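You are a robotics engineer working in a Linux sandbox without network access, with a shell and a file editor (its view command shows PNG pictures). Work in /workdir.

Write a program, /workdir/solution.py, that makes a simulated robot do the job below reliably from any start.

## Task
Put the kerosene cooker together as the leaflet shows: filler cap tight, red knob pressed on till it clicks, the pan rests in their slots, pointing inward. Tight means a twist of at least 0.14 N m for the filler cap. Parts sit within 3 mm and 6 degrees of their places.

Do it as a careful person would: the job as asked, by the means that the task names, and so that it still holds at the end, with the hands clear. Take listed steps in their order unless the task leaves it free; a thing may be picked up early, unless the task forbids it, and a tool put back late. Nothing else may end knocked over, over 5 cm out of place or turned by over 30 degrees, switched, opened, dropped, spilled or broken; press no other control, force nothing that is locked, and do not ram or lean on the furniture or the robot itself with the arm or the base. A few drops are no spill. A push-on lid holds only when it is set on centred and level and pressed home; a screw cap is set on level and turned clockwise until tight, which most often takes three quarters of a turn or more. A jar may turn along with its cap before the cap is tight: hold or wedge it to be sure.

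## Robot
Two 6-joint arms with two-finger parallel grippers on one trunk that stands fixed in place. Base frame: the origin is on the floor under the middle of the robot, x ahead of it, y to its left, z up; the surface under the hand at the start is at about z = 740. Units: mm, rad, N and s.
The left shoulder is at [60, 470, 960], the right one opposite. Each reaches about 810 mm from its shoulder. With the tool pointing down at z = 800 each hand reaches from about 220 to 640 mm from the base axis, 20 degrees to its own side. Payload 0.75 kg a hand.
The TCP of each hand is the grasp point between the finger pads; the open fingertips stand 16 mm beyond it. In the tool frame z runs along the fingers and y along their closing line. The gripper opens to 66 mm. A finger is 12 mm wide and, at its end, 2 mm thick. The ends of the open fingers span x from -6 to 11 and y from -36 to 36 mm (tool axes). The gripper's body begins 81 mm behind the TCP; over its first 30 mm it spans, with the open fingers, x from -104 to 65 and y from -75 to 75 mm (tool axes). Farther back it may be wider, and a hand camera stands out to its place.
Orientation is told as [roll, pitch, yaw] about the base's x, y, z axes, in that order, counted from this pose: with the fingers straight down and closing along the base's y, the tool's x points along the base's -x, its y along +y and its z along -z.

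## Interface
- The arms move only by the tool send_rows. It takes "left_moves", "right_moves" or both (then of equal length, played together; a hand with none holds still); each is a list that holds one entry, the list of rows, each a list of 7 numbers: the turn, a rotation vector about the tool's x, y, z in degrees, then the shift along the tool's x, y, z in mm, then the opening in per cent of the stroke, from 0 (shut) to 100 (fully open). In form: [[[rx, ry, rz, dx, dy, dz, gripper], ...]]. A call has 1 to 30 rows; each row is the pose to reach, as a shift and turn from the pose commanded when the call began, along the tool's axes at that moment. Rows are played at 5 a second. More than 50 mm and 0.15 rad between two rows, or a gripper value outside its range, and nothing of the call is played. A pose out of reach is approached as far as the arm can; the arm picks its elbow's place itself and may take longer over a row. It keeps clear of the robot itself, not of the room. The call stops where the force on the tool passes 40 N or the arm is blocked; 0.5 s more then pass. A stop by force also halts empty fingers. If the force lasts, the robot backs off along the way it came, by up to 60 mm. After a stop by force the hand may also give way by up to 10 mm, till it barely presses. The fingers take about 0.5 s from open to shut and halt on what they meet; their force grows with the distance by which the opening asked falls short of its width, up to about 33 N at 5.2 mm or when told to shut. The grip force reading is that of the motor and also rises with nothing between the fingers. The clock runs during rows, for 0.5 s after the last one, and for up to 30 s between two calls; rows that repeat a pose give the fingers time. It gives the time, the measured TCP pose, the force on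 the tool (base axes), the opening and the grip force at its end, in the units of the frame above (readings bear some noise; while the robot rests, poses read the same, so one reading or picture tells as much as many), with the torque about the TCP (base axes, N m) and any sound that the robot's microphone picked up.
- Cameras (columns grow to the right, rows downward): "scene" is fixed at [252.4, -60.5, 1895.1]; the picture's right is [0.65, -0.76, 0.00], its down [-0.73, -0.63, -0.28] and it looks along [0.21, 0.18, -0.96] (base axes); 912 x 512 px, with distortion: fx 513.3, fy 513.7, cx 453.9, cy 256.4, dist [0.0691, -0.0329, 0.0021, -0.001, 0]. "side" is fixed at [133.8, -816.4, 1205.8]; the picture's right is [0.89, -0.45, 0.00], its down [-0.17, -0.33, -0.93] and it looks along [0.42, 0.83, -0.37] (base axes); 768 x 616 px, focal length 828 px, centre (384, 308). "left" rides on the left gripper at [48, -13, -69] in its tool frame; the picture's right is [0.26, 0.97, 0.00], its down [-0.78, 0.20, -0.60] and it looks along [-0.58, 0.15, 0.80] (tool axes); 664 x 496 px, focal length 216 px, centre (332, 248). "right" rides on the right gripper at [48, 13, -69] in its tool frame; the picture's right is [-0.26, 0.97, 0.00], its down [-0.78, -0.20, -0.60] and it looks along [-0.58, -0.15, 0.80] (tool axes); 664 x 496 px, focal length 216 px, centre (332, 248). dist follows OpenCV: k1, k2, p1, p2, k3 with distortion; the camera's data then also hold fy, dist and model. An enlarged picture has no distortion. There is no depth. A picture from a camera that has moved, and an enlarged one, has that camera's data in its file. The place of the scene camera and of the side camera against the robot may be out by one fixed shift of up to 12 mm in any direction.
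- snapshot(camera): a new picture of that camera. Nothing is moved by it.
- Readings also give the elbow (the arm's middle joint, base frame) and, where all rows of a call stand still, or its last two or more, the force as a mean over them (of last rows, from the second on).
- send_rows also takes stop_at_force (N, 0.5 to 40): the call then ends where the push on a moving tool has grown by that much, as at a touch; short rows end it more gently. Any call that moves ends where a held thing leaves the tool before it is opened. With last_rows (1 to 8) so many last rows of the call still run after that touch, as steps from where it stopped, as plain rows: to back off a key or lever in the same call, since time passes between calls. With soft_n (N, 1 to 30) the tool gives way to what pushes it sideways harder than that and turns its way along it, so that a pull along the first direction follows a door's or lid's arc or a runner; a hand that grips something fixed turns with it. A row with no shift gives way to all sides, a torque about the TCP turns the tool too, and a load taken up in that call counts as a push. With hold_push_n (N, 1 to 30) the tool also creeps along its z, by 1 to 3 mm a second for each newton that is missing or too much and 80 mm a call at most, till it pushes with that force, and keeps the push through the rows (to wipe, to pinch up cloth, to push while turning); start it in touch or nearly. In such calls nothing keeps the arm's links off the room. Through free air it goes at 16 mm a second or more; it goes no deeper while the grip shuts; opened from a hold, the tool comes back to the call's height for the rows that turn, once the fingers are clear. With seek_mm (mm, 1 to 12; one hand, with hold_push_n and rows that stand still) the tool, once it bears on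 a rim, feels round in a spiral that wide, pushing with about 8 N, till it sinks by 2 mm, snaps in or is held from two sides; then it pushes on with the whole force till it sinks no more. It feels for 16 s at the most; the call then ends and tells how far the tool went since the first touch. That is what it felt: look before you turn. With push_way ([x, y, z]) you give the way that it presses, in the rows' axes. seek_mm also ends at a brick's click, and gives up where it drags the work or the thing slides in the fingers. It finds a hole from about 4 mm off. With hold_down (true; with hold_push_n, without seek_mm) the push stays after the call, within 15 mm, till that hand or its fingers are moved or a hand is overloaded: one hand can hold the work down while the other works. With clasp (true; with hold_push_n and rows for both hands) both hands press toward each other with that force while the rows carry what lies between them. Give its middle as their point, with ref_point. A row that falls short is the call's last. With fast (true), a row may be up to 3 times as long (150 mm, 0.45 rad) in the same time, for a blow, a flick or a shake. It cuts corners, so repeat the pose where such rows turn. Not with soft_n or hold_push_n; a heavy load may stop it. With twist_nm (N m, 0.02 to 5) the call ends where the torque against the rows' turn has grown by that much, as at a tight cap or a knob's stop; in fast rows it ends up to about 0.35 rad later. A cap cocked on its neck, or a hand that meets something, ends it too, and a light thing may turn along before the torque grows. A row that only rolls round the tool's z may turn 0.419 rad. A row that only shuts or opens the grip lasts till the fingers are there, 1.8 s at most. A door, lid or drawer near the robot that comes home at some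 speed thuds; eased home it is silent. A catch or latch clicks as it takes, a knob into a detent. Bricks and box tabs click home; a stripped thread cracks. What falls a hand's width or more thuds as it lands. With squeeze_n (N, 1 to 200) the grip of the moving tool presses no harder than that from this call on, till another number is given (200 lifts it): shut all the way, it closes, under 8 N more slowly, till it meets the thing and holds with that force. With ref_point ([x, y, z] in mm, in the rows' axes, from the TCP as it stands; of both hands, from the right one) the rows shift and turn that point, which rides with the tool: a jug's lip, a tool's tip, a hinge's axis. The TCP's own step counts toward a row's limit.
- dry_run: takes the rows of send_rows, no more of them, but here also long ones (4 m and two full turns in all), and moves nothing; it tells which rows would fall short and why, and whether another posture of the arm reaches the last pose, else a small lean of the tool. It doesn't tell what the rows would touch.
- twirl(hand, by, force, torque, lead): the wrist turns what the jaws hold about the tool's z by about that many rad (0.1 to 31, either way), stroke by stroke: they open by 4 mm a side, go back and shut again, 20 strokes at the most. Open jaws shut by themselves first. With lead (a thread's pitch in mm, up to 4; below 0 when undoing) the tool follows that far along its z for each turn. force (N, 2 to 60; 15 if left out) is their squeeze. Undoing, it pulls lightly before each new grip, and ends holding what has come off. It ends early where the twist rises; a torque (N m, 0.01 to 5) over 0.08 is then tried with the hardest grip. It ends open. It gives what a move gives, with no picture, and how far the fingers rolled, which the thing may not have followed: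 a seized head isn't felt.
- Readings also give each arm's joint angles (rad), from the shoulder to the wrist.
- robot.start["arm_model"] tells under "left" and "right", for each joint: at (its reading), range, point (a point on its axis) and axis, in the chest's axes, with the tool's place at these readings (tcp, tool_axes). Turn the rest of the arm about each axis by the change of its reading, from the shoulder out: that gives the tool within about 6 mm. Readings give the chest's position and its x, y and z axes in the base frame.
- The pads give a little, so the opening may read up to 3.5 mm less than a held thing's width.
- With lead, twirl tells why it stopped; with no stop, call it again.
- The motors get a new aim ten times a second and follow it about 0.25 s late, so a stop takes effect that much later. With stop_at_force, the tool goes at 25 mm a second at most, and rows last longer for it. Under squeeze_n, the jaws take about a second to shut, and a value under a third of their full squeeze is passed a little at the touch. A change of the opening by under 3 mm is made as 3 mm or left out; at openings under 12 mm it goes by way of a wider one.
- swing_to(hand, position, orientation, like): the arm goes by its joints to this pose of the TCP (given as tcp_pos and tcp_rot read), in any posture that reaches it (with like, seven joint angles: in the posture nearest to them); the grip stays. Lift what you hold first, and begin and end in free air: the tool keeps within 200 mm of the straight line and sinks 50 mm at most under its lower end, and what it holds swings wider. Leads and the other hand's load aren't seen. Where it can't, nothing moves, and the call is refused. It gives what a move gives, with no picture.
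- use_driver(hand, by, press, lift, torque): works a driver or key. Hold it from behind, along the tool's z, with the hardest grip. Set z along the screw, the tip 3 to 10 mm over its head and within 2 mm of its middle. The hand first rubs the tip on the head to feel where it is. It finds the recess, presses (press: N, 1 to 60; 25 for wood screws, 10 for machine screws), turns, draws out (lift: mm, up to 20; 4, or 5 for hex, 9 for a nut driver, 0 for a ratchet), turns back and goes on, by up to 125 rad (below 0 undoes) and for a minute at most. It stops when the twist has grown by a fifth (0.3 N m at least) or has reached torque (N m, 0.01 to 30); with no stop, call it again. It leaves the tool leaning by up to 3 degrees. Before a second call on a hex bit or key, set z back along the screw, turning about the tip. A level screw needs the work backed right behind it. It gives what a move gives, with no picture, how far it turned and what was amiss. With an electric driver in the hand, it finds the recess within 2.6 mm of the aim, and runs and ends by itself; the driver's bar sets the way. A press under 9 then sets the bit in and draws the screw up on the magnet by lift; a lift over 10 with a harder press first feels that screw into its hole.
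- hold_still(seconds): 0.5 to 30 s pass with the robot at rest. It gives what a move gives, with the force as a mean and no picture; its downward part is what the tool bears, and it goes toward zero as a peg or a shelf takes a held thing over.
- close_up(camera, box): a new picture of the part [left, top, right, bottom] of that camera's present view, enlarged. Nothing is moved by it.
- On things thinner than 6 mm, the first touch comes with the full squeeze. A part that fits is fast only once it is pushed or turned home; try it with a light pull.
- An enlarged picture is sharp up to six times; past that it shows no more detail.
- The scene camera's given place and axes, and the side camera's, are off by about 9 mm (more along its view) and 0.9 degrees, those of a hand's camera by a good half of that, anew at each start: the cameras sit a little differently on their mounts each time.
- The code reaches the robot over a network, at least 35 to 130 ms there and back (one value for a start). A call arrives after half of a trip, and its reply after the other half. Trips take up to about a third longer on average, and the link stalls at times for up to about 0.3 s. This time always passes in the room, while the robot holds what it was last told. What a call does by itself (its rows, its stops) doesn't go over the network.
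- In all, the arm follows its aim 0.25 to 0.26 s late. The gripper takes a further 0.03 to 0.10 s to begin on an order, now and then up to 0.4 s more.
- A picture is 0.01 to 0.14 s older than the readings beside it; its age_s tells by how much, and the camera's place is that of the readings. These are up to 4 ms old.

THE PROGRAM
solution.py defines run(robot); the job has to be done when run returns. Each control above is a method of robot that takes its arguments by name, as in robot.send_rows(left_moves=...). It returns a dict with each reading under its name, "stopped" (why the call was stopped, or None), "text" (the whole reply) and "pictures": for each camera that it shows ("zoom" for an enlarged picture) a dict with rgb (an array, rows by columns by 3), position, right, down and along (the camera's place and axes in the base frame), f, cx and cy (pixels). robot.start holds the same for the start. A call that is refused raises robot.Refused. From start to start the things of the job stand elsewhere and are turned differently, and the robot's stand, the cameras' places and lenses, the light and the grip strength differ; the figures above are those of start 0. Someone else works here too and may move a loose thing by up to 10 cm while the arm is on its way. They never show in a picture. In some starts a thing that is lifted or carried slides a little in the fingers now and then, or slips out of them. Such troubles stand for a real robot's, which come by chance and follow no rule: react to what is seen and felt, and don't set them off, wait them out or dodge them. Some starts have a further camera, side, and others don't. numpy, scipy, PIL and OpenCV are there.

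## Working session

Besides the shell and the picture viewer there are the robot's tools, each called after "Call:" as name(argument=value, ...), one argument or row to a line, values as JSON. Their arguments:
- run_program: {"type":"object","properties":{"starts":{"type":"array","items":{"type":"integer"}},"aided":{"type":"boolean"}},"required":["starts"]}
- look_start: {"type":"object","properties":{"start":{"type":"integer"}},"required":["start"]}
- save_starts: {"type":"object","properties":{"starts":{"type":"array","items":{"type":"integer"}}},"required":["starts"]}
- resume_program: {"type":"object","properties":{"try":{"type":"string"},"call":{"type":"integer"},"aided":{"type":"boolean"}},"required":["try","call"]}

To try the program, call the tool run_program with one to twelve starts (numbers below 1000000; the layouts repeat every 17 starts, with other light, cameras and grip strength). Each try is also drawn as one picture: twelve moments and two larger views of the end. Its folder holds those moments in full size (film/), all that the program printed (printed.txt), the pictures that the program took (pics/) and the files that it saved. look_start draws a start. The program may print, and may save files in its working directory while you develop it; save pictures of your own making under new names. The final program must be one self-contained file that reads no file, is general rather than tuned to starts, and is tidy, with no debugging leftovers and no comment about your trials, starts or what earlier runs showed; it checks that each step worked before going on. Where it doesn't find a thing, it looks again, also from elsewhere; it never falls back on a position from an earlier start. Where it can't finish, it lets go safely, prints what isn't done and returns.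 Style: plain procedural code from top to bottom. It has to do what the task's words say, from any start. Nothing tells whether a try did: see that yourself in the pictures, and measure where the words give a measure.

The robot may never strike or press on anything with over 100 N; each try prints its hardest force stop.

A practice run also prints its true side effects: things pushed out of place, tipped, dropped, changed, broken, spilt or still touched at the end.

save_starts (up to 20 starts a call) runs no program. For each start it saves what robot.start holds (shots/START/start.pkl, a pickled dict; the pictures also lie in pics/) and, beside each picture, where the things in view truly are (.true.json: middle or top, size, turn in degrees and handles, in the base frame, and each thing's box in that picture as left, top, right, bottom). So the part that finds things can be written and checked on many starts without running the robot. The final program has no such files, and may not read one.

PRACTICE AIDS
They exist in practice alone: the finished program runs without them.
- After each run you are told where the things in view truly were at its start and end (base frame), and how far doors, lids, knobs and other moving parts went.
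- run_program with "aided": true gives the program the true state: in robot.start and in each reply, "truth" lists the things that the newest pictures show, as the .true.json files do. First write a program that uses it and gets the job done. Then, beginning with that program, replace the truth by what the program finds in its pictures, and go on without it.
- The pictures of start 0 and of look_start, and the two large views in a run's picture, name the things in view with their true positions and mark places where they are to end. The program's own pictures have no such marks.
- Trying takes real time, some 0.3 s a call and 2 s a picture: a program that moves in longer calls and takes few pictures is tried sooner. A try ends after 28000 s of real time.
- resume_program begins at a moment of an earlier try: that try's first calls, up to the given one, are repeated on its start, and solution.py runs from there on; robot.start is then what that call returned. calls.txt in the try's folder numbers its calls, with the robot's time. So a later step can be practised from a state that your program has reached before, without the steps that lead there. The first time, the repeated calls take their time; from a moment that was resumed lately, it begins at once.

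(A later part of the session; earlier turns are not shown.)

View /workdir/runs/023_start15/film.png

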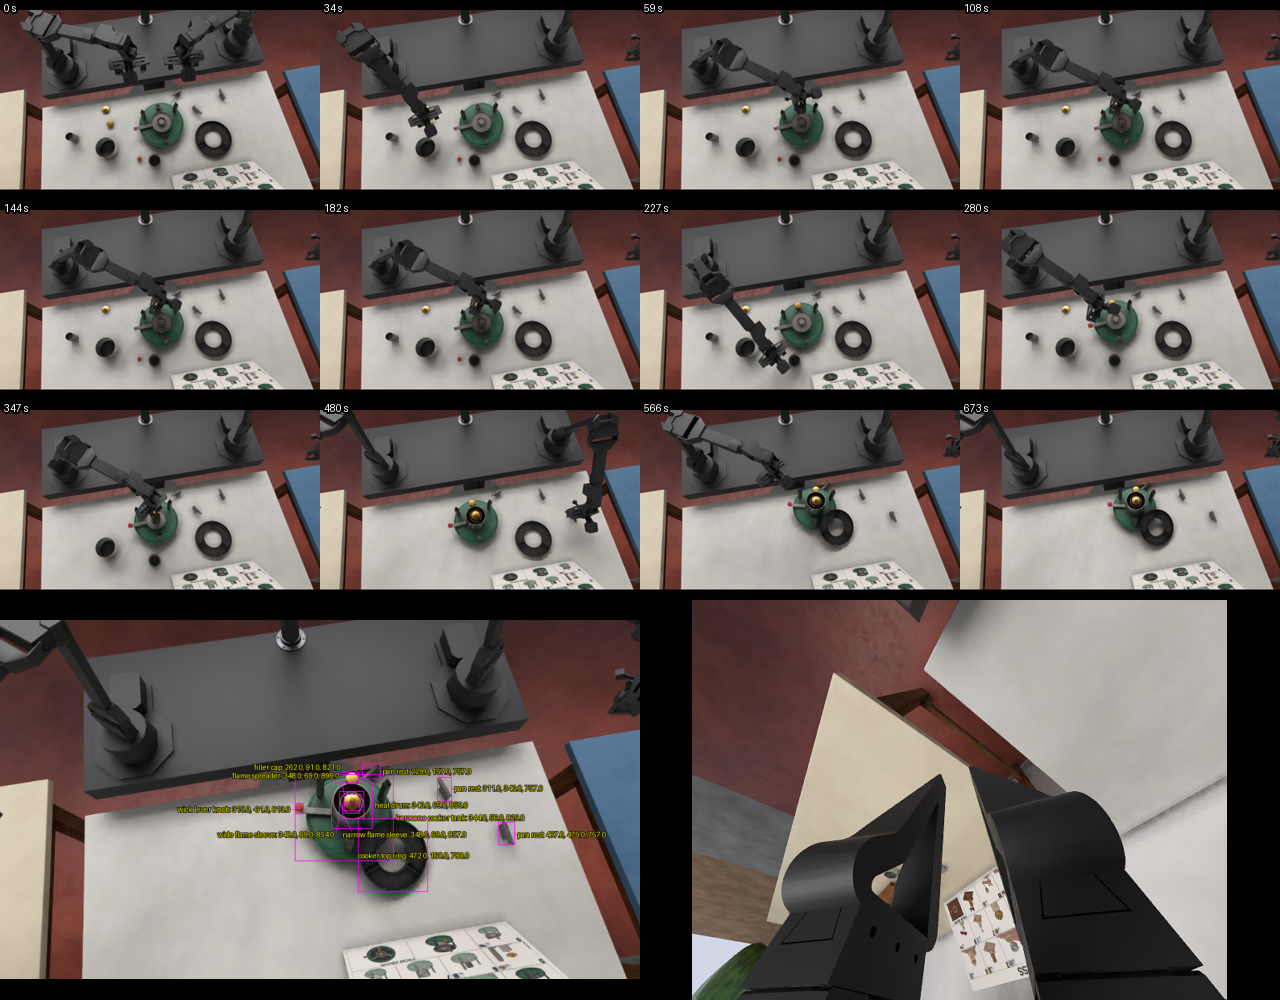

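```bash
cd /workdir; cat src/a_head.py src/b_shapes.py src/c_vision.py
```

```text
"""Assemble the kerosene cooker: filler cap, knob, sleeves, spreader, drum, top ring and pan rests.

Every thing is known by its shape. Fitting those shapes to the scene camera's picture gives a map of the
table; fitting them to a hand camera's picture tells where that hand truly is and how it holds a part.
Lengths are in mm, angles in rad unless a name says degrees, poses are 4 x 4 matrices.
"""
from heapq import heappop, heappush

import cv2
import numpy as np
from numpy.linalg import inv, norm
from scipy.ndimage import gaussian_filter1d
from scipy.spatial import ConvexHull
from scipy.spatial.transform import Rotation

TABLE = 740.0
UP = np.array([0.0, 0.0, 1.0])
HANDS = ("left", "right")
RANDOM = np.random.default_rng(0)


# ---------------------------------------------------------------- poses

def rotation(vector):
    return Rotation.from_rotvec(vector).as_matrix()


def frame(turn=np.eye(3), place=(0, 0, 0)):
    pose = np.eye(4)
    pose[:3, :3], pose[:3, 3] = turn, place
    return pose


def shift(x=0.0, y=0.0, z=0.0):
    return frame(place=(x, y, z))


def spin(angle, axis=UP):
    return frame(rotation(angle * np.asarray(axis, float)))


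def pose_of(step):
    """The pose, or stack of poses, for steps of six numbers: rotation vector, then shift."""
    step = np.asarray(step, float)
    pose = np.zeros(step.shape[:-1] + (4, 4))
    pose[..., :3, :3], pose[..., :3, 3], pose[..., 3, 3] = rotation(step[..., :3]), step[..., 3:], 1
    return pose


def step_of(pose):
    return np.r_[Rotation.from_matrix(pose[:3, :3]).as_rotvec(), pose[:3, 3]]


def moved(pose, points):
    return np.asarray(points, float) @ pose[:3, :3].T + pose[:3, 3]


def carry_of(pose):
    """The matrix that tells a step along this pose's axes as a step along the axes that the pose is told in."""
    carry = np.kron(np.eye(2), pose[:3, :3])
    carry[3:, :3] = np.cross(pose[:3, 3], pose[:3, :3].T).T
    return carry


def unit(vectors):
    return vectors / (norm(vectors, axis=-1, keepdims=True) + 1e-12)


def heading(pose):
    return np.arctan2(pose[1, 0], pose[0, 0])


def lean(pose):
    return np.arccos(np.clip(pose[2, 2], -1, 1))


def wrapped(angle, period=2 * np.pi):
    return (angle + period / 2) % period - period / 2


def on_table(x, y, yaw=0.0):
    return shift(x, y, TABLE) @ spin(yaw)


def spread(degrees, mm):
    """A covariance for steps, from the standard deviations of turn and shift (one or three each)."""
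    return np.diag(np.r_[np.radians(degrees) * np.ones(3), np.asarray(mm) * np.ones(3)] ** 2 + 1e-10)


# ---------------------------------------------------------------- shapes

WHITE, GREEN, BRASS, RED = (1, 1, 1), (0.32, 0.53, 0.43), (0.66, 0.51, 0.25), (0.85, 0.3, 0.28)
GREY, DULL, BLACK, SHADOW = (0.52, 0.51, 0.5), (0.35, 0.35, 0.35), (0.25, 0.25, 0.25), (0.15, 0.15, 0.15)
UNKNOWN = (np.nan, np.nan, np.nan)


def tint_of(colours):
    """Log colours, in which hue counts twice as much as brightness."""
    logs = np.log(colours + 0.1)
    return 2 * logs - logs.mean(-1, keepdims=True)


def shaded(colour, facing_up):
    return tint_of(np.multiply.outer(0.86 + 0.14 * np.asarray(facing_up), colour))


def lathe(profile, colours, at=(0, 0), smooth=()):
    """A round solid from (radius, height) points, anticlockwise; the rims listed in smooth show only as outlines."""
    profile, bands, tints, points, tangents = np.array(profile, float), [], [], [], []
    for i, ((r0, z0), (r1, z1)) in enumerate(zip(profile, profile[1:])):
        bands.append([*at, r0, z0, r1, z1 + 0.01 * (z0 == z1)])
        colour = colours[i] if isinstance(colours, list) else colours
        tints.append(shaded(colour, (r0 - r1) / np.hypot(r1 - r0, z1 - z0)))
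        if r0 > 0:
            a = np.arange(0, 2 * np.pi, 1 / r0)
            points.append(np.c_[at[0] + r0 * np.cos(a), at[1] + r0 * np.sin(a), z0 + 0 * a])
            tangents.append(np.c_[-np.sin(a), np.cos(a), 0 * a, 0 * a + (i not in smooth)])
    return {"bands": bands, "band tints": tints, "points": points, "tangents": tangents}


def block(corners, colour, edged=True):
    """A convex solid round the corners; one that is not edged only hides what lies behind it."""
    hull = ConvexHull(corners)
    points, tangents = [], []
    for i, others in enumerate(hull.neighbors):
        for j in others:
            if edged and i < j and hull.equations[i, :3] @ hull.equations[j, :3] < 0.9:
                a, b = hull.points[np.intersect1d(hull.simplices[i], hull.simplices[j])]
                part = np.arange(0.8, norm(b - a) - 0.5)[:, None]
                points.append(a + part * unit(b - a))
                tangents.append(0 * part + np.r_[unit(b - a), 1])
    planes = np.unique(hull.equations.round(5), axis=0)
    return {"blocks": [(planes, shaded(colour, planes[:, 2]))], "points": points, "tangents": tangents, "corners": [hull.points]}


def slab(outline, y0, y1, colour, degrees=0, edged=True):
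    corners = [(x, y, z) for x, z in outline for y in (y0, y1)]
    return block(moved(spin(np.radians(degrees)), corners), colour, edged)


def oblong(x0, x1, z0, z1):
    return [(x0, z0), (x1, z0), (x1, z1), (x0, z1)]


def shape_of(*solids):
    shape = {key: [item for solid in solids for item in solid.get(key, [])]
             for key in ("bands", "band tints", "blocks", "points", "tangents", "corners")}
    shape["bands"], shape["band tints"] = np.reshape(shape["bands"], (-1, 6)), np.array(shape["band tints"])
    shape["points"], shape["tangents"] = np.vstack(shape["points"]), np.vstack(shape["tangents"])
    shape["corners"] = np.vstack(shape["corners"] + [shape["points"][::4]])
    shape["middle"] = (shape["corners"].min(0) + shape["corners"].max(0)) / 2
    shape["size"] = norm(shape["corners"] - shape["middle"], axis=1).max() + 2
    return shape


def tube(outer, inner, height, outside, inside):
    """An open tube; what shows through it lies in its shadow."""
    profile = [(inner, 0), (outer, 0), (outer, height), (inner + 0.6, height), (inner, height - 2), (inner, 0.5), (0, 0.5)]
    return shape_of(lathe(profile, [inside, outside, GREY, inside, inside, SHADOW], smooth=(0, 4)))


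def finger(side):
    """A finger as the hand camera sees it, in the tool's frame when shut: the blade, and the knuckle behind it."""
    blade = [(7.5, 0.17, 16), (7.5, 1.7, 16), (-2.37, 0.17, 16), (-2.37, 1.7, 16),
             (18, 3.93, -34), (18, 22.2, -34), (-23.1, 5.13, -50), (-23.1, 28.7, -50)]
    knuckle = [(17, -31), (27, -37), (31, -44), (30, -54), (24, -82), (-20, -82), (-24, -49)]
    return shape_of(block(np.multiply(blade, (1, side, 1)), BLACK), slab(knuckle, 3 * side, 28 * side, BLACK, edged=False))


POSTS, SLOTS = (90, 210, 330), (30, 150, 270)
NECK, PIN = (0, -87.5), (135.2, 0)
SHAPES = {
    "tank": shape_of(
        lathe([(0, 0), (115, 0), (115, 37), (117, 40.7), (110.6, 45.5), (103.4, 48), (0, 48)], GREEN, smooth=(2, 4, 5)),
        lathe([(0, 74), (52, 74), (52, 86), (50.7, 86), (49, 82), (49, 79), (0, 79)], [DULL, DULL, GREY, DULL, DULL, (0.42, 0.41, 0.41)],
              smooth=(4,)),
        lathe([(25.3, 79), (25.3, 83), (23.8, 86), (22.1, 86), (22.1, 79)], [DULL, GREY, GREY, DULL], smooth=(1,)),
        lathe([(16.4, 79), (16.4, 86), (13, 90), (0, 90)], [SHADOW, GREY, GREY]),
        lathe([(12.9, 48), (12.9, 79.6), (10.3, 82), (9, 82), (0, 82)], [DULL, GREY, DULL, BLACK], NECK),
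        lathe([(3, 61), (3, 72), (1.9, 74), (0, 74)], GREY, PIN, smooth=(1,)),
        slab(oblong(20, 146, 57, 61), -8.8, 8.8, GREY),
        *[slab(oblong(88.4, 101.8, 48, 164), -8.8, 8.8, BLACK, a) for a in POSTS],
        *[slab([(95, 164), (101.8, 164), (101.8, 177), (99.5, 177), (95, 171)], -8.8, 8.8, BLACK, a) for a in POSTS]),
    "cap": shape_of(lathe([(0, 0), (17, 0), (17, 16.5), (15.7, 18), (0, 18)], BRASS, smooth=(2,))),
    "knob": shape_of(lathe([(0, 0), (9.1, 0), (9.8, 3), (11, 15.4), (10.6, 20), (8.3, 22), (0, 22)], RED, smooth=(2, 3, 4))),
    "narrow sleeve": tube(20, 17.5, 75, GREY, BLACK),
    "spreader": shape_of(lathe([(0, 0), (15, 0), (16.1, 3), (16.1, 7), (21, 7), (21, 9), (6, 11), (6, 21), (7, 21), (7, 23),
                                (6, 24), (0, 24)], BRASS, smooth=(2, 9))),
    "wide sleeve": tube(29, 26.6, 70, GREY, DULL),
    "drum": tube(48, 45.3, 80, UNKNOWN, GREY),
    "ring": shape_of(
        lathe([(46, 0), (94, 0), (94, 18), (91, 18), (91, 4), (49, 4), (49, 11), (46, 11), (46, 0)],
              [BLACK, BLACK, BLACK, SHADOW, BLACK, SHADOW, BLACK, BLACK]),
        *[slab(oblong(48.2, 91, 4, 12.8), 7.2 * side, 9 * side, BLACK, a) for a in SLOTS for side in (-1, 1)]),
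    "rest": shape_of(
        slab([(-9, 1.4), (-7.6, 0), (29.6, 0), (31, 1.4), (31, 31), (27, 35), (-9, 35)], -5, 5, GREY),
        slab([(-9, 18.3), (-31, 29), (-31, 35), (-9, 35)], -5, 5, GREY)),
}
FINGERS = {side: finger(side) for side in (-1, 1)}


# ---------------------------------------------------------------- fitting shapes to pictures
# A body is a pair of shape and pose; in this section poses are told in the camera's frame.

def picture_of(data):
    axes = np.array([data["right"], data["down"], data["along"]], float).T
    return {"light": tint_of(data["rgb"].astype(np.float32) / 180), "blurred": {}, "f": data["f"],
            "centre": np.array([data["cx"], data["cy"]], float),
            "pose": frame(Rotation.from_matrix(axes).as_matrix(), data["position"])}


def pixels(picture, points):
    return picture["centre"] + picture["f"] * points[..., :2] / np.maximum(points[..., 2:], 1)


def in_view(picture, spots, margin=3):
    size = picture["light"].shape[1::-1]
    return ((spots > margin) & (spots < np.subtract(size, margin))).all(-1)


def sample(picture, spots, halvings=0):
    """The picture's log colours at a table of spots, from a copy that is halved in size so many times."""
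    if halvings not in picture["blurred"]:
        image = picture["light"]
        for _ in range(halvings):
            image = cv2.pyrDown(image)
        picture["blurred"][halvings] = image
    if not spots.size:
        return np.zeros(spots.shape[:2] + (3,), np.float32)
    spots = ((spots - 0.5) / 2 ** halvings).astype(np.float32)
    return cv2.remap(picture["blurred"][halvings], spots, None, cv2.INTER_LINEAR, borderMode=cv2.BORDER_REPLICATE)


def band_hits(bands, eye, rays):
    x, y, (r0, z0, r1, z1) = eye[0] - bands[:, 0], eye[1] - bands[:, 1], bands[:, 2:].T
    dx, dy, dz = rays.T[:, :, None]
    slope = (r1 - r0) / (z1 - z0)
    radius = r0 + slope * (eye[2] - z0)
    a, b = dx ** 2 + dy ** 2 - (slope * dz) ** 2, x * dx + y * dy - radius * slope * dz
    root = np.sqrt(b * b - a * (x * x + y * y - radius ** 2))
    far = np.stack([-b - root, -b + root]) / a
    part = (eye[2] + far * dz - z0) / (z1 - z0)
    return np.where((far > 0) & (part >= 0) & (part <= 1), far, np.inf).min(0)


@np.errstate(all="ignore")
def cast(bodies, rays):
    """How far each ray from the camera gets, and the log colour that it meets."""
    reach, tints = np.full(len(rays), np.inf), np.tile(shaded(WHITE, 1), (len(rays), 1))
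    for shape, pose in bodies:
        middle = moved(pose, shape["middle"])
        near = np.flatnonzero(middle @ middle - np.maximum(rays @ middle, 0) ** 2 < shape["size"] ** 2)
        if not len(near):
            continue
        eye, local, hits = inv(pose)[:3, 3], rays[near] @ pose[:3, :3], []
        if len(shape["bands"]):
            far = band_hits(shape["bands"], eye, local)
            hits.append((far.min(1), shape["band tints"][far.argmin(1)]))
        for planes, faces in shape["blocks"]:
            rate = local @ planes[:, :3].T
            far = -(planes[:, :3] @ eye + planes[:, 3]) / rate
            entry, leave = np.where(rate < 0, far, -np.inf), np.where(rate > 0, far, np.inf).min(1)
            far = entry.max(1)
            hits.append((np.where((far < leave) & (far > 0), far, np.inf), faces[entry.argmax(1)]))
        for far, tint in hits:
            first = far < reach[near]
            reach[near[first]], tints[near[first]] = far[first], tint[first]
    return reach, tints


def outline(shape, eye):
    """Points a millimetre apart on the shape's edges and on the flanks of its round solids.

    With each comes its tangent, and a fourth number that is 0 where the edge is smooth.
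    """
    points, tangents = [shape["points"]], [shape["tangents"]]
    for x, y, r0, z0, r1, z1 in shape["bands"]:
        if z1 - z0 > 1:
            slope = (r1 - r0) / (z1 - z0)
            cosine = (r0 + slope * (eye[2] - z0)) / (np.hypot(eye[0] - x, eye[1] - y) + 1e-6)
            for side in (-1, 1) if abs(cosine) < 1 else ():
                a = np.arctan2(eye[1] - y, eye[0] - x) + side * np.arccos(cosine)
                way = unit(np.array([slope * np.cos(a), slope * np.sin(a), 1]))
                part = np.arange(0.5, np.hypot(r1 - r0, z1 - z0))[:, None]
                points.append((x + r0 * np.cos(a), y + r0 * np.sin(a), z0) + part * way)
                tangents.append(0 * part + np.r_[way, 1])
    return np.vstack(points), np.vstack(tangents)


def edge_marks(picture, bodies, others, count):
    """About count visible spots on the bodies' edges, each with its normal and the colours due on both sides."""
    points, tangents, owners = [], [], []
    for number, (shape, pose) in enumerate(bodies):
        local, ways = outline(shape, inv(pose)[:3, 3])
        points.append(moved(pose, local))
        tangents.append(np.c_[ways[:, :3] @ pose[:3, :3].T, ways[:, 3]])
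        owners.append(np.full(len(local), number))
    points, tangents, owners = np.vstack(points), np.vstack(tangents), np.concatenate(owners)
    spots = pixels(picture, points)
    along = pixels(picture, points + tangents[:, :3]) - spots
    length = np.cumsum(norm(along, axis=1) * (in_view(picture, spots) & (points[:, 2] > 10)))
    pitch = max(length[-1] / count / 2, 2)
    keep = np.flatnonzero(np.diff(length // pitch, prepend=0))
    points, owners, normals = points[keep], owners[keep], unit(along[keep])[:, ::-1] * (-1, 1)
    aside = np.c_[normals, np.zeros(len(keep))] * points[:, 2:] / picture["f"]
    rays = np.vstack([points + 0.08 * unit(aside), points - 0.08 * unit(aside), points + 1.2 * aside, points - 1.2 * aside])
    reach, tints = cast(list(bodies) + list(others), unit(rays))
    reach, tints = reach.reshape(4, -1), tints.reshape(4, -1, 3)
    seen = reach[:2].max(0) > norm(points, axis=1) + np.where(tangents[keep, 3], -0.8, 2)
    return {"points": points[seen], "normals": normals[seen], "aside": aside[seen], "owners": owners[seen],
            "tints": tints[2:, seen], "contrast": np.nan_to_num(tints[2] - tints[3])[seen], "pitch": pitch}


def likeness(contrast, due):
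    """How well colour steps found (any table by mark by 3) match the steps due, from below 0 to 1.

    Where the hue is to change, brightness counts little, since metal shines.
    """
    dimming = np.minimum(1.6 * due.std(1, keepdims=True), 0.75)
    contrast, due = [steps - dimming * steps.mean(-1, keepdims=True) for steps in (contrast, due)]
    size = norm(due, axis=1)
    plain = size < 0.3
    forward = np.einsum("...ij,ij->...i", contrast, unit(due))
    total = np.sqrt(np.einsum("...j,...j->...", contrast, contrast))
    match = np.clip((1.6 * forward - 0.6 * total) / np.maximum(0.5 * size, 0.12), -0.3, 1)
    return np.where(plain, 0.4 * np.minimum(total / 0.2, 1), match)


def rate_poses(picture, marks, changes, halvings):
    """For a stack of changes of pose, how well the marks then lie on the picture's edges."""
    sides = []
    for side in (1, -1):
        points = marks["points"] + side * 1.2 * 2 ** halvings * marks["aside"]
        points = points @ changes[:, :3, :3].transpose(0, 2, 1) + changes[:, None, :3, 3]
        sides.append(sample(picture, pixels(picture, points), halvings))
    return likeness(sides[0] - sides[1], marks["contrast"]).sum(1) / max(len(marks["points"]), 12)


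def mark_slopes(picture, marks, pivot):
    """Pixels that each mark moves along its normal for a step about the pivot."""
    points, normals = marks["points"], marks["normals"]
    push = np.c_[normals, -(normals * points[:, :2]).sum(1) / points[:, 2]] * picture["f"] / points[:, 2:]
    push = push @ pivot[:3, :3]
    return np.c_[np.cross(moved(inv(pivot), points), push), push]


def nearest_edges(picture, marks, window):
    """The offset in pixels from each mark to a fitting edge within the window, and how much to trust it."""
    offsets = np.arange(-window - 3, window + 3.1, 0.5)
    normals = marks["normals"][:, None]
    line = pixels(picture, marks["points"])[:, None] + offsets[:, None] * normals
    light = np.mean([sample(picture, line + k * normals[..., ::-1] * (1, -1)) for k in (-1, 0, 1)], 0)
    slope = gaussian_filter1d(light, 1.4, axis=1, order=1)[:, 5:-5].transpose(1, 0, 2) * 5
    offsets, size = offsets[6:-6], norm(slope, axis=2)
    peak = (size[1:-1] > size[:-2]) & (size[1:-1] >= size[2:])
    worth = likeness(slope[1:-1], marks["contrast"]) * peak
    best, each = (worth * np.exp(-(offsets[:, None] / window) ** 2)).argmax(0), np.arange(len(normals))
    before, at, after = size[best, each], size[best + 1, each], size[best + 2, each]
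    fine = np.clip((before - after) / np.minimum(before - 2 * at + after, -1e-6), -1, 1) / 4
    return offsets[best] + fine, np.maximum(worth[best, each], 0)


def placed(bodies, change):
    return [(shape, change @ pose) for shape, pose in bodies]


def search(picture, bodies, others, pivot, prior):
    """The likeliest step about the pivot, by a swarm of guesses that narrows from coarse to fine."""
    marks = edge_marks(picture, bodies, others, 160)
    if len(marks["points"]) < 12:
        return np.zeros(6)
    slopes = mark_slopes(picture, marks, pivot)
    metric, weight = slopes.T @ slopes / len(slopes), inv(prior)
    doubt = np.sqrt(np.trace(metric @ prior))
    swarm = RANDOM.multivariate_normal(np.zeros(6), 1.5 * prior, int(np.clip(120 * doubt, 200, 4000)), method="eigh")
    coarsest = int(np.clip(np.log2(doubt / 3 + 1), 0, 3))
    for halvings in [coarsest] + [level for level in range(coarsest, -1, -1) for _ in range(2)]:
        marks_near = rate_poses(picture, marks, pivot @ pose_of(swarm) @ inv(pivot), halvings)
        order = np.argsort(0.002 * ((swarm @ weight) * swarm).sum(1) - marks_near)
        best = swarm[order[:40]]
        jitter = inv(4 * weight + metric / 0.5 / 4 ** halvings)
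        swarm = np.vstack([best, np.repeat(best, 10, 0) + RANDOM.multivariate_normal(np.zeros(6), jitter, 400, method="eigh")])
    return swarm[0]


def fit(picture, bodies, others, pivot, prior, step=None):
    """Move the bodies as one, by a step about the pivot with the given covariance, onto the picture's edges.

    Gives the step, the change of pose, the information gained, and for each body the share of its edges that was
    found and their length in pixels.
    """
    step = search(picture, bodies, others, pivot, prior) if step is None else step
    weight = inv(prior)
    gained, share, length = np.zeros((6, 6)), np.zeros(len(bodies)), np.zeros(len(bodies))
    for window in (6, 4, 2.5, 2):
        marks = edge_marks(picture, placed(bodies, pivot @ pose_of(step) @ inv(pivot)), others, 500)
        if len(marks["points"]) < 8:
            break
        offsets, trust = nearest_edges(picture, marks, window)
        slopes, extra = mark_slopes(picture, marks, pivot @ pose_of(step)), np.zeros(6)
        for _ in range(6):
            misses = offsets - slopes @ extra
            weights = trust / (1 + (4 * misses / window) ** 2) ** 2 * min(1, marks["pitch"] / 4)
            gained = slopes.T @ (slopes * weights[:, None])
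            extra = np.linalg.solve(gained + weight, slopes.T @ (weights * offsets) - weight @ step)
        step = step_of(pose_of(step) @ pose_of(extra))
        due = likeness(marks["contrast"], marks["contrast"]).clip(0.4)
        length = np.bincount(marks["owners"], due, len(bodies))
        share = np.bincount(marks["owners"], trust * (abs(misses) < 1), len(bodies)) / (length + 1e-6)
        length = length * marks["pitch"]
    return {"step": step, "change": pivot @ pose_of(step) @ inv(pivot), "gained": gained, "share": share, "length": length,
            "score": share @ length / (length.sum() + 1e-6)}


def colour_marks(picture, bodies, others, count):
    """About count points on the bodies and just round the first, with the colours due there beside the table's white."""
    shape, pose = bodies[0]
    spots = pixels(picture, moved(pose, shape["corners"]))
    low, high = spots.min(0) - 12, spots.max(0) + 12
    pitch = np.sqrt(np.prod(high - low) / count)
    grid = np.stack(np.meshgrid(*[np.arange(a + pitch / 2, b, pitch) for a, b in zip(low, high)]), -1).reshape(-1, 2)
    rays = unit(np.c_[grid - picture["centre"], np.full(len(grid), picture["f"])])
    reach, tints = cast(bodies, rays)
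    keep = (cast(others, rays)[0] >= reach) & ~np.isnan(tints[:, 0])
    inside = np.isfinite(reach)
    points = rays * np.where(inside, reach, norm(pose[:3, 3]))[:, None]
    return {"points": points[keep], "tints": tints[keep] - shaded(WHITE, 1), "inside": inside[keep]}


def rate_colours(picture, marks, changes, halvings):
    """For a stack of changes of pose, how well the picture shows the colours due, from 0 to 1."""
    points = marks["points"] @ changes[:, :3, :3].transpose(0, 2, 1) + changes[:, None, :3, 3]
    off = sample(picture, pixels(picture, points), halvings) - picture["white"] - marks["tints"].astype(np.float32)
    bright, leeway = off.mean(-1), 1 + 1.5 * marks["tints"].std(1)
    match = 1 / (1 + ((bright / 0.35) ** 2 + ((off - bright[..., None]) ** 2).sum(-1) / 0.4 ** 2) / leeway ** 2)
    inside = marks["inside"]
    return match @ inside / max(inside.sum(), 1) * np.sqrt(match @ ~inside / max((~inside).sum(), 1))
```

```bash
cd /workdir; cat src/d_arm.py src/e_map.py
```

```text
# ---------------------------------------------------------------- arms
# Joints: waist, shoulder, elbow, forearm roll, wrist pitch, wrist roll; all zero is the arm stretched along x.

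AXES = np.eye(3)[[2, 1, 1, 0, 1, 0]]
FLANGE = spin(np.pi / 2, (0, 1, 0))
LOWEST, HIGHEST = np.array([-2.4, -2.6, 0.47, -1.4, 0.27, -2.85]), np.array([2.4, -0.17, 2.55, 1.4, 2.1, 2.85])
SLACK = np.array([0.006, 0.011, 0.005, 0, 0, 0.005])
STIFFNESS = np.array([60, 120, 100, 40, 40, 10]) * 1000.0
FIXED_ERRORS = np.r_[0.015, 0.03, 0.04, 0.03, 0.04, 0.04, 0.02, 0.04, 0.04, [0.01] * 3, [1.5] * 3, 0.004, 0.004, 0.015, 15, 15, 3]
LOCAL_ERRORS = np.r_[[0.006] * 3, [1.5] * 3]


class Trouble(Exception):
    """A step did not go as planned."""


def new_arm(start, hand):
    model = start["arm_model"][hand]
    shoulder, elbow, wrist = np.array(model["point"])[[1, 3, 5]]
    arm = {"hand": hand, "shoulder": shoulder + start["chest position"],
           "links": norm([elbow - shoulder, wrist - elbow, model["tcp"] - wrist], axis=1),
           "opening": 66.0, "sag": np.zeros(6), "holds": None,
           "errors": np.zeros(27), "doubt": np.diag(np.r_[FIXED_ERRORS, LOCAL_ERRORS] ** 2), "looked from": np.zeros(6)}
    take_reading(arm, start)
    arm["aim"] = arm["read"]
    arm["mount"], arm["mount doubt"] = inv(picture_of(start["pictures"][hand])["pose"]) @ arm["read"], spread(0.5, 5)
    return arm


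def take_reading(arm, reply):
    hand = arm["hand"]
    turn = Rotation.from_euler("xyz", reply[hand + "_tcp_rot"]).as_matrix() @ np.diag([-1, 1, -1])
    arm["read"], arm["width"] = frame(turn, reply[hand + "_tcp_pos"]), reply[hand + "_grip_width"]
    arm["joints"], arm["reply"] = joints_for(arm, arm["read"]), reply


def chain(arm, joints):
    """The frames of the six joints, and last the tool's pose."""
    frames, pose = [], shift(*arm["shoulder"])
    for turn, length in zip(rotation(AXES * np.reshape(joints, (6, 1))), (0, 0, *arm["links"][:2], 0, 0)):
        pose = pose @ frame(turn, (length, 0, 0))
        frames.append(pose)
    return np.array(frames + [pose @ shift(arm["links"][2]) @ FLANGE])


def joints_for(arm, poses):
    """The joints for a pose or a stack of poses; out of reach the elbow comes out straight."""
    upper, fore, hand = arm["links"]
    x, y, z = np.moveaxis(poses[..., :3, 3] - hand * poses[..., :3, 2] - arm["shoulder"], -1, 0)
    span = np.sqrt(x * x + y * y + z * z)
    elbow = np.arccos(np.clip((span ** 2 - upper ** 2 - fore ** 2) / (2 * upper * fore), -1, 1))
    waist = np.arctan2(y, x)
    shoulder = -np.arcsin(z / span) - np.arctan2(fore * np.sin(elbow), upper + fore * np.cos(elbow))
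    forearm = Rotation.from_euler("ZY", np.stack([waist, shoulder + elbow], -1).reshape(-1, 2)).as_matrix()
    rest = forearm.reshape(poses[..., :3, :3].shape).swapaxes(-1, -2) @ poses[..., :3, :3] @ FLANGE[:3, :3].T
    return np.stack([waist, shoulder, elbow, np.arctan2(rest[..., 1, 0], -rest[..., 2, 0]),
                     np.arccos(np.clip(rest[..., 0, 0], -1, 1)), np.arctan2(rest[..., 0, 1], rest[..., 0, 2])], -1)


def true_joints(arm, poses):
    return joints_for(arm, shift(*-arm["errors"][18:21]) @ poses)


def reachable(arm, poses, spare=0.0):
    joints = true_joints(arm, poses)
    return ((joints > LOWEST + spare) & (joints < HIGHEST - spare)).all(-1)


def joint_steps(frames, place):
    """How each joint turns the tool and moves this place on it, along the base's axes."""
    axes = np.einsum("ijk,ik->ij", frames[:6, :3, :3], AXES)
    return np.c_[axes, np.cross(axes, place - frames[:6, :3, 3])].T


def error_basis(arm, joints):
    """How the arm's unknown errors move the tool, as a step along the tool's axes.

    They are the joints' zeros, their give under gravity, the tool's mount, the map's place, and a local remainder.
    """
    frames = chain(arm, joints)
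    tool = frames[6]
    by_joint, levers = joint_steps(frames, tool[:3, 3]), joint_steps(frames, moved(tool, (0, 0, -130)))[5] / 400
    by_map = np.eye(6)
    by_map[3:, :3] = np.cross(np.eye(3), tool[:3, 3] - (450, 0, TABLE)).T
    to_tool = np.kron(np.eye(2), tool[:3, :3].T)
    return np.c_[to_tool @ np.c_[by_joint, (by_joint * levers)[:, [1, 2, 4]]], np.eye(6), to_tool @ by_map, to_tool]


def kept_errors(arm, joints):
    """The share of each error that carries over from the last look to these joints."""
    apart = norm((joints - arm["looked from"]) * (1, 1, 1, 1, 1, 0.5))
    return np.r_[np.ones(21), np.full(6, np.exp(-apart))]


def error_at(arm, joints):
    return pose_of(error_basis(arm, joints) @ (arm["errors"] * kept_errors(arm, joints)))


def tool_pose(arm):
    """Where the tool truly is."""
    return arm["read"] @ error_at(arm, arm["joints"])


def reading_for(arm, pose):
    """The joints as they read when the tool truly is at this pose."""
    joints = true_joints(arm, pose)
    for _ in range(3):
        joints = joints_for(arm, pose @ inv(error_at(arm, np.clip(joints, LOWEST - 0.1, HIGHEST + 0.1))))
    return joints


def send(job, arm, aims, **options):
    """Play these aims, with the arm's opening; gives why the robot stopped, or None."""
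    hand = arm["hand"]
    for first in range(0, len(aims), 30):
        steps = [step_of(inv(arm["aim"]) @ aim) for aim in aims[first:first + 30]]
        rows = [[*np.degrees(step[:3]), *step[3:], arm["opening"] / 0.66] for step in steps]
        reply = job["robot"].send_rows(**{hand + "_moves": [np.clip(rows, -1e4, [1e4] * 6 + [100]).tolist()]}, **options)
        take_reading(arm, reply)
        job["heard"] += str(reply.get("heard"))
        stopped = reply["stopped"] or next((key for key in reply if "out of reach" in key), None)
        arm["aim"] = arm["read"] if stopped else aims[first + len(steps) - 1]
        if stopped:
            return stopped
    return None


def between(first, last, mm, angle=0.1):
    """Poses on the straight way from the first to the last, at most so far apart; the first is left out."""
    step = step_of(inv(first) @ last)
    count = int(max(norm(step[3:]) / mm, norm(step[:3]) / angle)) + 1
    return list(first @ pose_of(np.outer(np.arange(1, count + 1) / count, step)))


def drive(job, arm, course, **options):
    """Take the arm through these joint readings, leading each joint by its sag and by its friction's slack."""
    aims, before, far = [arm["aim"]], arm["joints"], norm(course[-1] - arm["joints"]) > 0.2
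    for joints in course:
        reach = norm(chain(arm, joints)[4, :2, 3] - arm["shoulder"][:2])
        lead = arm["sag"] + np.clip((joints - before) / 0.002, -1, 1) * SLACK
        lead += np.array([0, -0.012, -0.006, 0, 0, 0]) * max(reach - 350, 0) / 220
        aims += between(aims[-1], chain(arm, np.maximum(joints + lead, [-4, -4, 0.32, -4, -4, -4]))[6], 45, 0.14)
        before = joints
    stopped = send(job, arm, aims[1:], **options)
    if stopped:
        raise Trouble(f"the {arm['hand']} arm stopped: {stopped}")
    arm["sag"] = np.clip(arm["sag"] + (0.8 if far else 0.35) * (before - arm["joints"]), -0.1, 0.1)


def glide(job, arm, goal, mm=20, **options):
    """Move the tool straight to a true pose."""
    drive(job, arm, [reading_for(arm, pose) for pose in between(tool_pose(arm), goal, mm)], **options)


def miss_of(arm, goal, point):
    """How far a point that rides with the tool is from where the goal puts it (base axes), and the angle that is left."""
    pose = tool_pose(arm)
    return moved(goal, point) - moved(pose, point), norm(step_of(inv(pose) @ goal)[:3])


def settle(job, arm, goal, mm=1.5, point=(0, 0, 0), tries=8):
    """Move to a true pose in free air, and correct till the point is that near sideways."""
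    for attempt in range(tries):
        miss, angle = miss_of(arm, goal, point)
        if norm(miss * (1, 1, 0.5)) < mm * (1 + attempt / tries) and angle < 0.012 * (1 + mm):
            break
        glide(job, arm, goal)


def creep(job, arm, goal, point, mm):
    """Sink to a true pose in short steps that keep the point within so many mm of its line; ends early where it is held up."""
    heights, sag = [], arm["sag"]
    while len(heights) < 8 or heights[-8] - heights[-1] > 1.5:
        miss, _ = miss_of(arm, goal, point)
        heights.append(-miss[2])
        say("c", miss, arm["reply"][arm["hand"] + "_wrist_force"][2])  # DEBUG
        if heights[-1] < 0.7:
            return
        step = 2.0 if norm(miss[:2]) < mm else 0.9
        drive(job, arm, [reading_for(arm, shift(z=heights[-1] - step) @ goal)])
    arm["sag"] = sag


def press(job, arm, point, force):
    """Bend the joints one step further toward a push of this force, straight down at a point that rides with the tool."""
    frames = chain(arm, arm["joints"])
    lacking = arm["reply"][arm["hand"] + "_wrist_force"] - force * UP
    joints = joints_for(arm, arm["aim"]) + 0.55 * lacking @ joint_steps(frames, moved(frames[6], point))[3:] / STIFFNESS
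    send(job, arm, between(arm["aim"], chain(arm, joints)[6], 3))


def set_opening(job, arm, mm, **options):
    arm["opening"] = float(np.clip(mm, 0, 66))
    return send(job, arm, [arm["aim"]], **options)


# ---------------------------------------------------------------- the map
# A thing has a name, a kind and a pose. A mounted one has a seat on the tank, a held one a grip in the tool.

PARTS = ("cap", "knob", "narrow sleeve", "spreader", "wide sleeve", "drum", "ring", "rest 1", "rest 2", "rest 3")
FOOTPRINTS = {"tank": 117, "ring": 94, "drum": 48, "wide sleeve": 29, "narrow sleeve": 20, "spreader": 21, "cap": 17,
              "knob": 11, "rest": 31}
NOT_ROUND = ("tank", "ring", "rest")


def new_thing(name):
    return {"name": name, "kind": name.rstrip(" 123"), "pose": None, "seat": None, "grip": None, "done": False}


def among(thing, things):
    return any(thing is other for other in things)


def standing(job, but=()):
    """The things that are on the map and in no hand."""
    return [thing for thing in job["things"].values() if thing["pose"] is not None and thing["grip"] is None and not among(thing, but)]


def with_mounted(job, thing):
    return [thing] + [other for other in job["things"].values() if thing["kind"] == "tank" and other["seat"] is not None]


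def model_of(job, thing):
    """The bodies of a thing and of what is mounted on it, in its own frame."""
    return [(SHAPES[other["kind"]], np.eye(4) if other is thing else other["seat"]) for other in with_mounted(job, thing)]


def bodies_of(things, view):
    return [(SHAPES[thing["kind"]], view @ thing["pose"]) for thing in things]


def put(job, thing, pose):
    """Enter a thing's pose in the map; what is mounted on the tank goes with it."""
    for other in with_mounted(job, thing):
        other["pose"] = pose if other is thing else pose @ other["seat"]


def table_grid():
    return np.stack(np.meshgrid(np.arange(200, 860, 4.0), np.arange(-650, 650, 4.0), TABLE), -1)[:, :, 0]


def enlarged_picture(job, camera, view=None):
    """The table as a camera sees it, three times as large, put together from close-ups of equal brightness."""
    whole = job["robot"].snapshot(camera=camera)["pictures"][camera]
    size, plain = np.array(whole["rgb"].shape[1::-1]), picture_of(whole)
    view = inv(plain["pose"]) if view is None else view
    spots = pixels(plain, moved(view, table_grid()[::4, ::4].reshape(-1, 3)))
    canvas = np.zeros((*(3 * size[::-1]), 3), np.float32)
    for cell in np.ndindex(3, 3):
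        left, top, right, bottom = box = [int(value) for edge in (0.01, 0.35) for value in (0.32 * np.array(cell) + edge) * size]
        if ((spots > box[:2]) & (spots < box[2:])).all(1).sum() > 40:
            tile = job["robot"].close_up(camera=camera, box=box)["pictures"]["zoom"]
            gain = np.percentile(whole["rgb"][top:bottom, left:right], 70) / np.percentile(tile["rgb"], 70)
            scale = 3 * plain["f"] / tile["f"]
            offset = 3 * plain["centre"] - 0.5 - scale * (np.array([tile["cx"], tile["cy"]]) - 0.5)
            cv2.warpAffine(np.float32(gain * tile["rgb"]), np.c_[np.eye(2) * scale, offset], canvas.shape[1::-1], canvas,
                           cv2.INTER_LINEAR, cv2.BORDER_TRANSPARENT)
    picture = picture_of(dict(whole, rgb=canvas, f=3 * plain["f"], cx=3 * whole["cx"], cy=3 * whole["cy"]))
    spots = pixels(picture, moved(view, table_grid()[40:-40, 15:-40]))
    return dict(picture, view=view, fingers=[], white=np.percentile(sample(picture, spots, 2)[in_view(picture, spots)], 60, axis=0))


def find_top(job, picture):
    """Note the outline of the table top."""
    grid = table_grid()
    light = sample(picture, pixels(picture, moved(picture["view"], grid)), 2)
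    _, labels, stats, _ = cv2.connectedComponentsWithStats((norm(light - picture["white"], axis=2) < 0.5).astype(np.uint8))
    job["top"] = ConvexHull(grid[labels == 1 + stats[1:, 4].argmax(), :2]).equations


def inside_top(job, places):
    """How far places lie inside the table's outline."""
    return -(places[..., :2] @ job["top"][:, :2].T + job["top"][:, 2]).max(-1)


def off_leaflet(x, y, z):
    """How far points are from the room at the back of the table in which the leaflet stands."""
    return np.maximum(np.maximum(685 + 0.4 * (z - TABLE) - x, -80 - y), z - 1010)


def busy_places(job, picture, kind):
    """Places on the table, 4 mm apart, where there is room for this kind of thing and more than the bare top shows."""
    grid = table_grid()
    probes = moved(picture["view"], grid + (70 * (kind == "ring"), 0, 0.8 * SHAPES[kind]["middle"][2]))
    spots = pixels(picture, probes)
    busy = (norm(sample(picture, spots, 2) - picture["white"], axis=2) > 0.6).astype(np.uint8)
    busy = (cv2.dilate(busy, np.ones((3, 3))) > 0) & in_view(picture, spots, 30) & (off_leaflet(*grid.T).T > -25)
    for other in standing(job):
        busy &= norm(grid[..., :2] - other["pose"][:2, 3], axis=2) > FOOTPRINTS[other["kind"]]
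    hidden = np.isfinite(cast(picture["fingers"] + bodies_of(standing(job), picture["view"]), unit(probes[busy]))[0])
    return grid[busy][~hidden & (inside_top(job, grid[busy]) > 0), :2]


def candidates(picture, model, stances, places, count):
    """The best few poses for a model, tried at every place in every stance."""
    found, cells, view = [], np.unique(places // 120, axis=0, return_inverse=True)[1].ravel(), picture["view"]
    for cell in np.unique(cells):
        here = places[cells == cell]
        middle = here.mean(0)
        changes = np.tile(np.eye(4), (len(here), 1, 1))
        changes[:, :3, 3] = (here - middle) @ view[:3, :2].T
        for stance in stances:
            bodies = placed(model, view @ on_table(*middle) @ stance)
            rates = rate_colours(picture, colour_marks(picture, bodies, [], 120), changes, 1)
            if rates.max() > 0.35:
                best = np.argsort(-rates)[:60]
                rates = rates[best] + 0.5 * rate_poses(picture, edge_marks(picture, bodies[:1], [], 50), changes[best], 2)
                found += [(rates[i], on_table(*here[best[i]]) @ stance) for i in np.argsort(-rates)[:3]]
    best = []
    for _, pose in sorted(found, key=lambda item: -item[0]):
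        if len(best) < count and all(norm(other[:3, 3] - pose[:3, 3]) > 18 for other in best):
            best.append(pose)
    return best


def best_turn(picture, model, pose):
    """The turn about its own axis at which a model with a round outline fits best."""
    body = picture["view"] @ pose
    body = fit(picture, placed(model, body), [], body, spread(0, (4, 4, 6)))["change"] @ body
    angles = np.radians(np.arange(0, 360, 4))
    rates = [rate_poses(picture, edge_marks(picture, placed(model, body @ spin(a)), [], 400), np.eye(4)[None], 2)[0] for a in angles]
    return on_table(*(inv(picture["view"]) @ body)[:2, 3], angles[np.argmax(rates)])


def judge(job, picture, model, pose, prior):
    """Fit a model to the picture from this pose; gives how sure its place is, and the fitted pose."""
    view = picture["view"]
    others = picture["fingers"] + bodies_of(standing(job), view)
    result = fit(picture, placed(model, view @ pose), others, view @ shift(*moved(pose, model[0][0]["middle"])), prior)
    body = result["change"] @ view @ pose
    colours = rate_colours(picture, colour_marks(picture, placed(model, body), others, 600), np.eye(4)[None], 1)[0]
    return colours * result["score"] * min(result["length"].sum() / 60, 1), inv(view) @ body


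def find_tank(job, picture):
    """Find the tank; as it stands upright on the table, it also tells the camera's height and tilt."""
    tank = job["things"]["tank"]
    model = model_of(job, tank)
    tried = [judge(job, picture, model, best_turn(picture, model, pose), spread((1, 1, 5), (3, 3, 10)))
             for pose in candidates(picture, model, [np.eye(4)], busy_places(job, picture, "tank"), 2)]
    score, pose = max(tried, key=lambda item: item[0], default=(0, None))
    say("\ntank %.2f" % score)  # DEBUG
    if score > 0.2:
        put(job, tank, on_table(*pose[:2, 3], heading(pose)))
        picture["view"] = picture["view"] @ pose @ inv(tank["pose"])


def offers_for(job, picture, kind):
    """Poses on the table at which this kind of part may be, each with how sure it is."""
    model = [(SHAPES[kind], np.eye(4))]
    stances = [spin(angle) for angle in np.radians(np.arange(0, 360, 15 if kind == "rest" else 360))]
    poses = candidates(picture, model, stances, busy_places(job, picture, kind), {"ring": 1, "rest": 6}.get(kind, 3))
    if kind == "ring":
        poses = [best_turn(picture, model, pose) for pose in poses]
    if kind == "rest":
        poses += [pose @ spin(np.pi) for pose in poses]
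    return [(*judge(job, picture, model, pose, spread((0, 0, 6 * (kind in NOT_ROUND)), (3, 3, 0))), kind) for pose in poses]


def missing_parts(job):
    return [thing for thing in job["things"].values()
            if thing["kind"] != "tank" and thing["pose"] is None and thing["seat"] is None and thing["grip"] is None]


def find_parts(job, picture, kinds, least):
    """Give each missing part of these kinds the surest pose that no other thing takes up."""
    kinds = sorted({thing["kind"] for thing in missing_parts(job)} & set(kinds))
    offers = [offer for kind in kinds for offer in offers_for(job, picture, kind)]
    for score, pose, kind in sorted(offers, key=lambda offer: -offer[0]):
        thing = next((thing for thing in missing_parts(job) if thing["kind"] == kind), None)
        free = all(norm(other["pose"][:2, 3] - pose[:2, 3]) > max(FOOTPRINTS[other["kind"]], FOOTPRINTS[kind]) for other in standing(job))
        if score > least and thing and free:
            say(thing["name"], "%.2f" % score, pose[:2, 3].round())  # DEBUG
            put(job, thing, pose)


def find_missing(job, picture):
    """Search a picture for what is not on the map, first for the things that are hardest to mistake."""
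    if job["things"]["tank"]["pose"] is None:
        find_tank(job, picture)
    for kinds, least in ((["ring"], 0.2), (set(SHAPES) - {"rest"}, 0.25), (["rest"], 0.35), (SHAPES, 0.19)):
        find_parts(job, picture, kinds, least)
```

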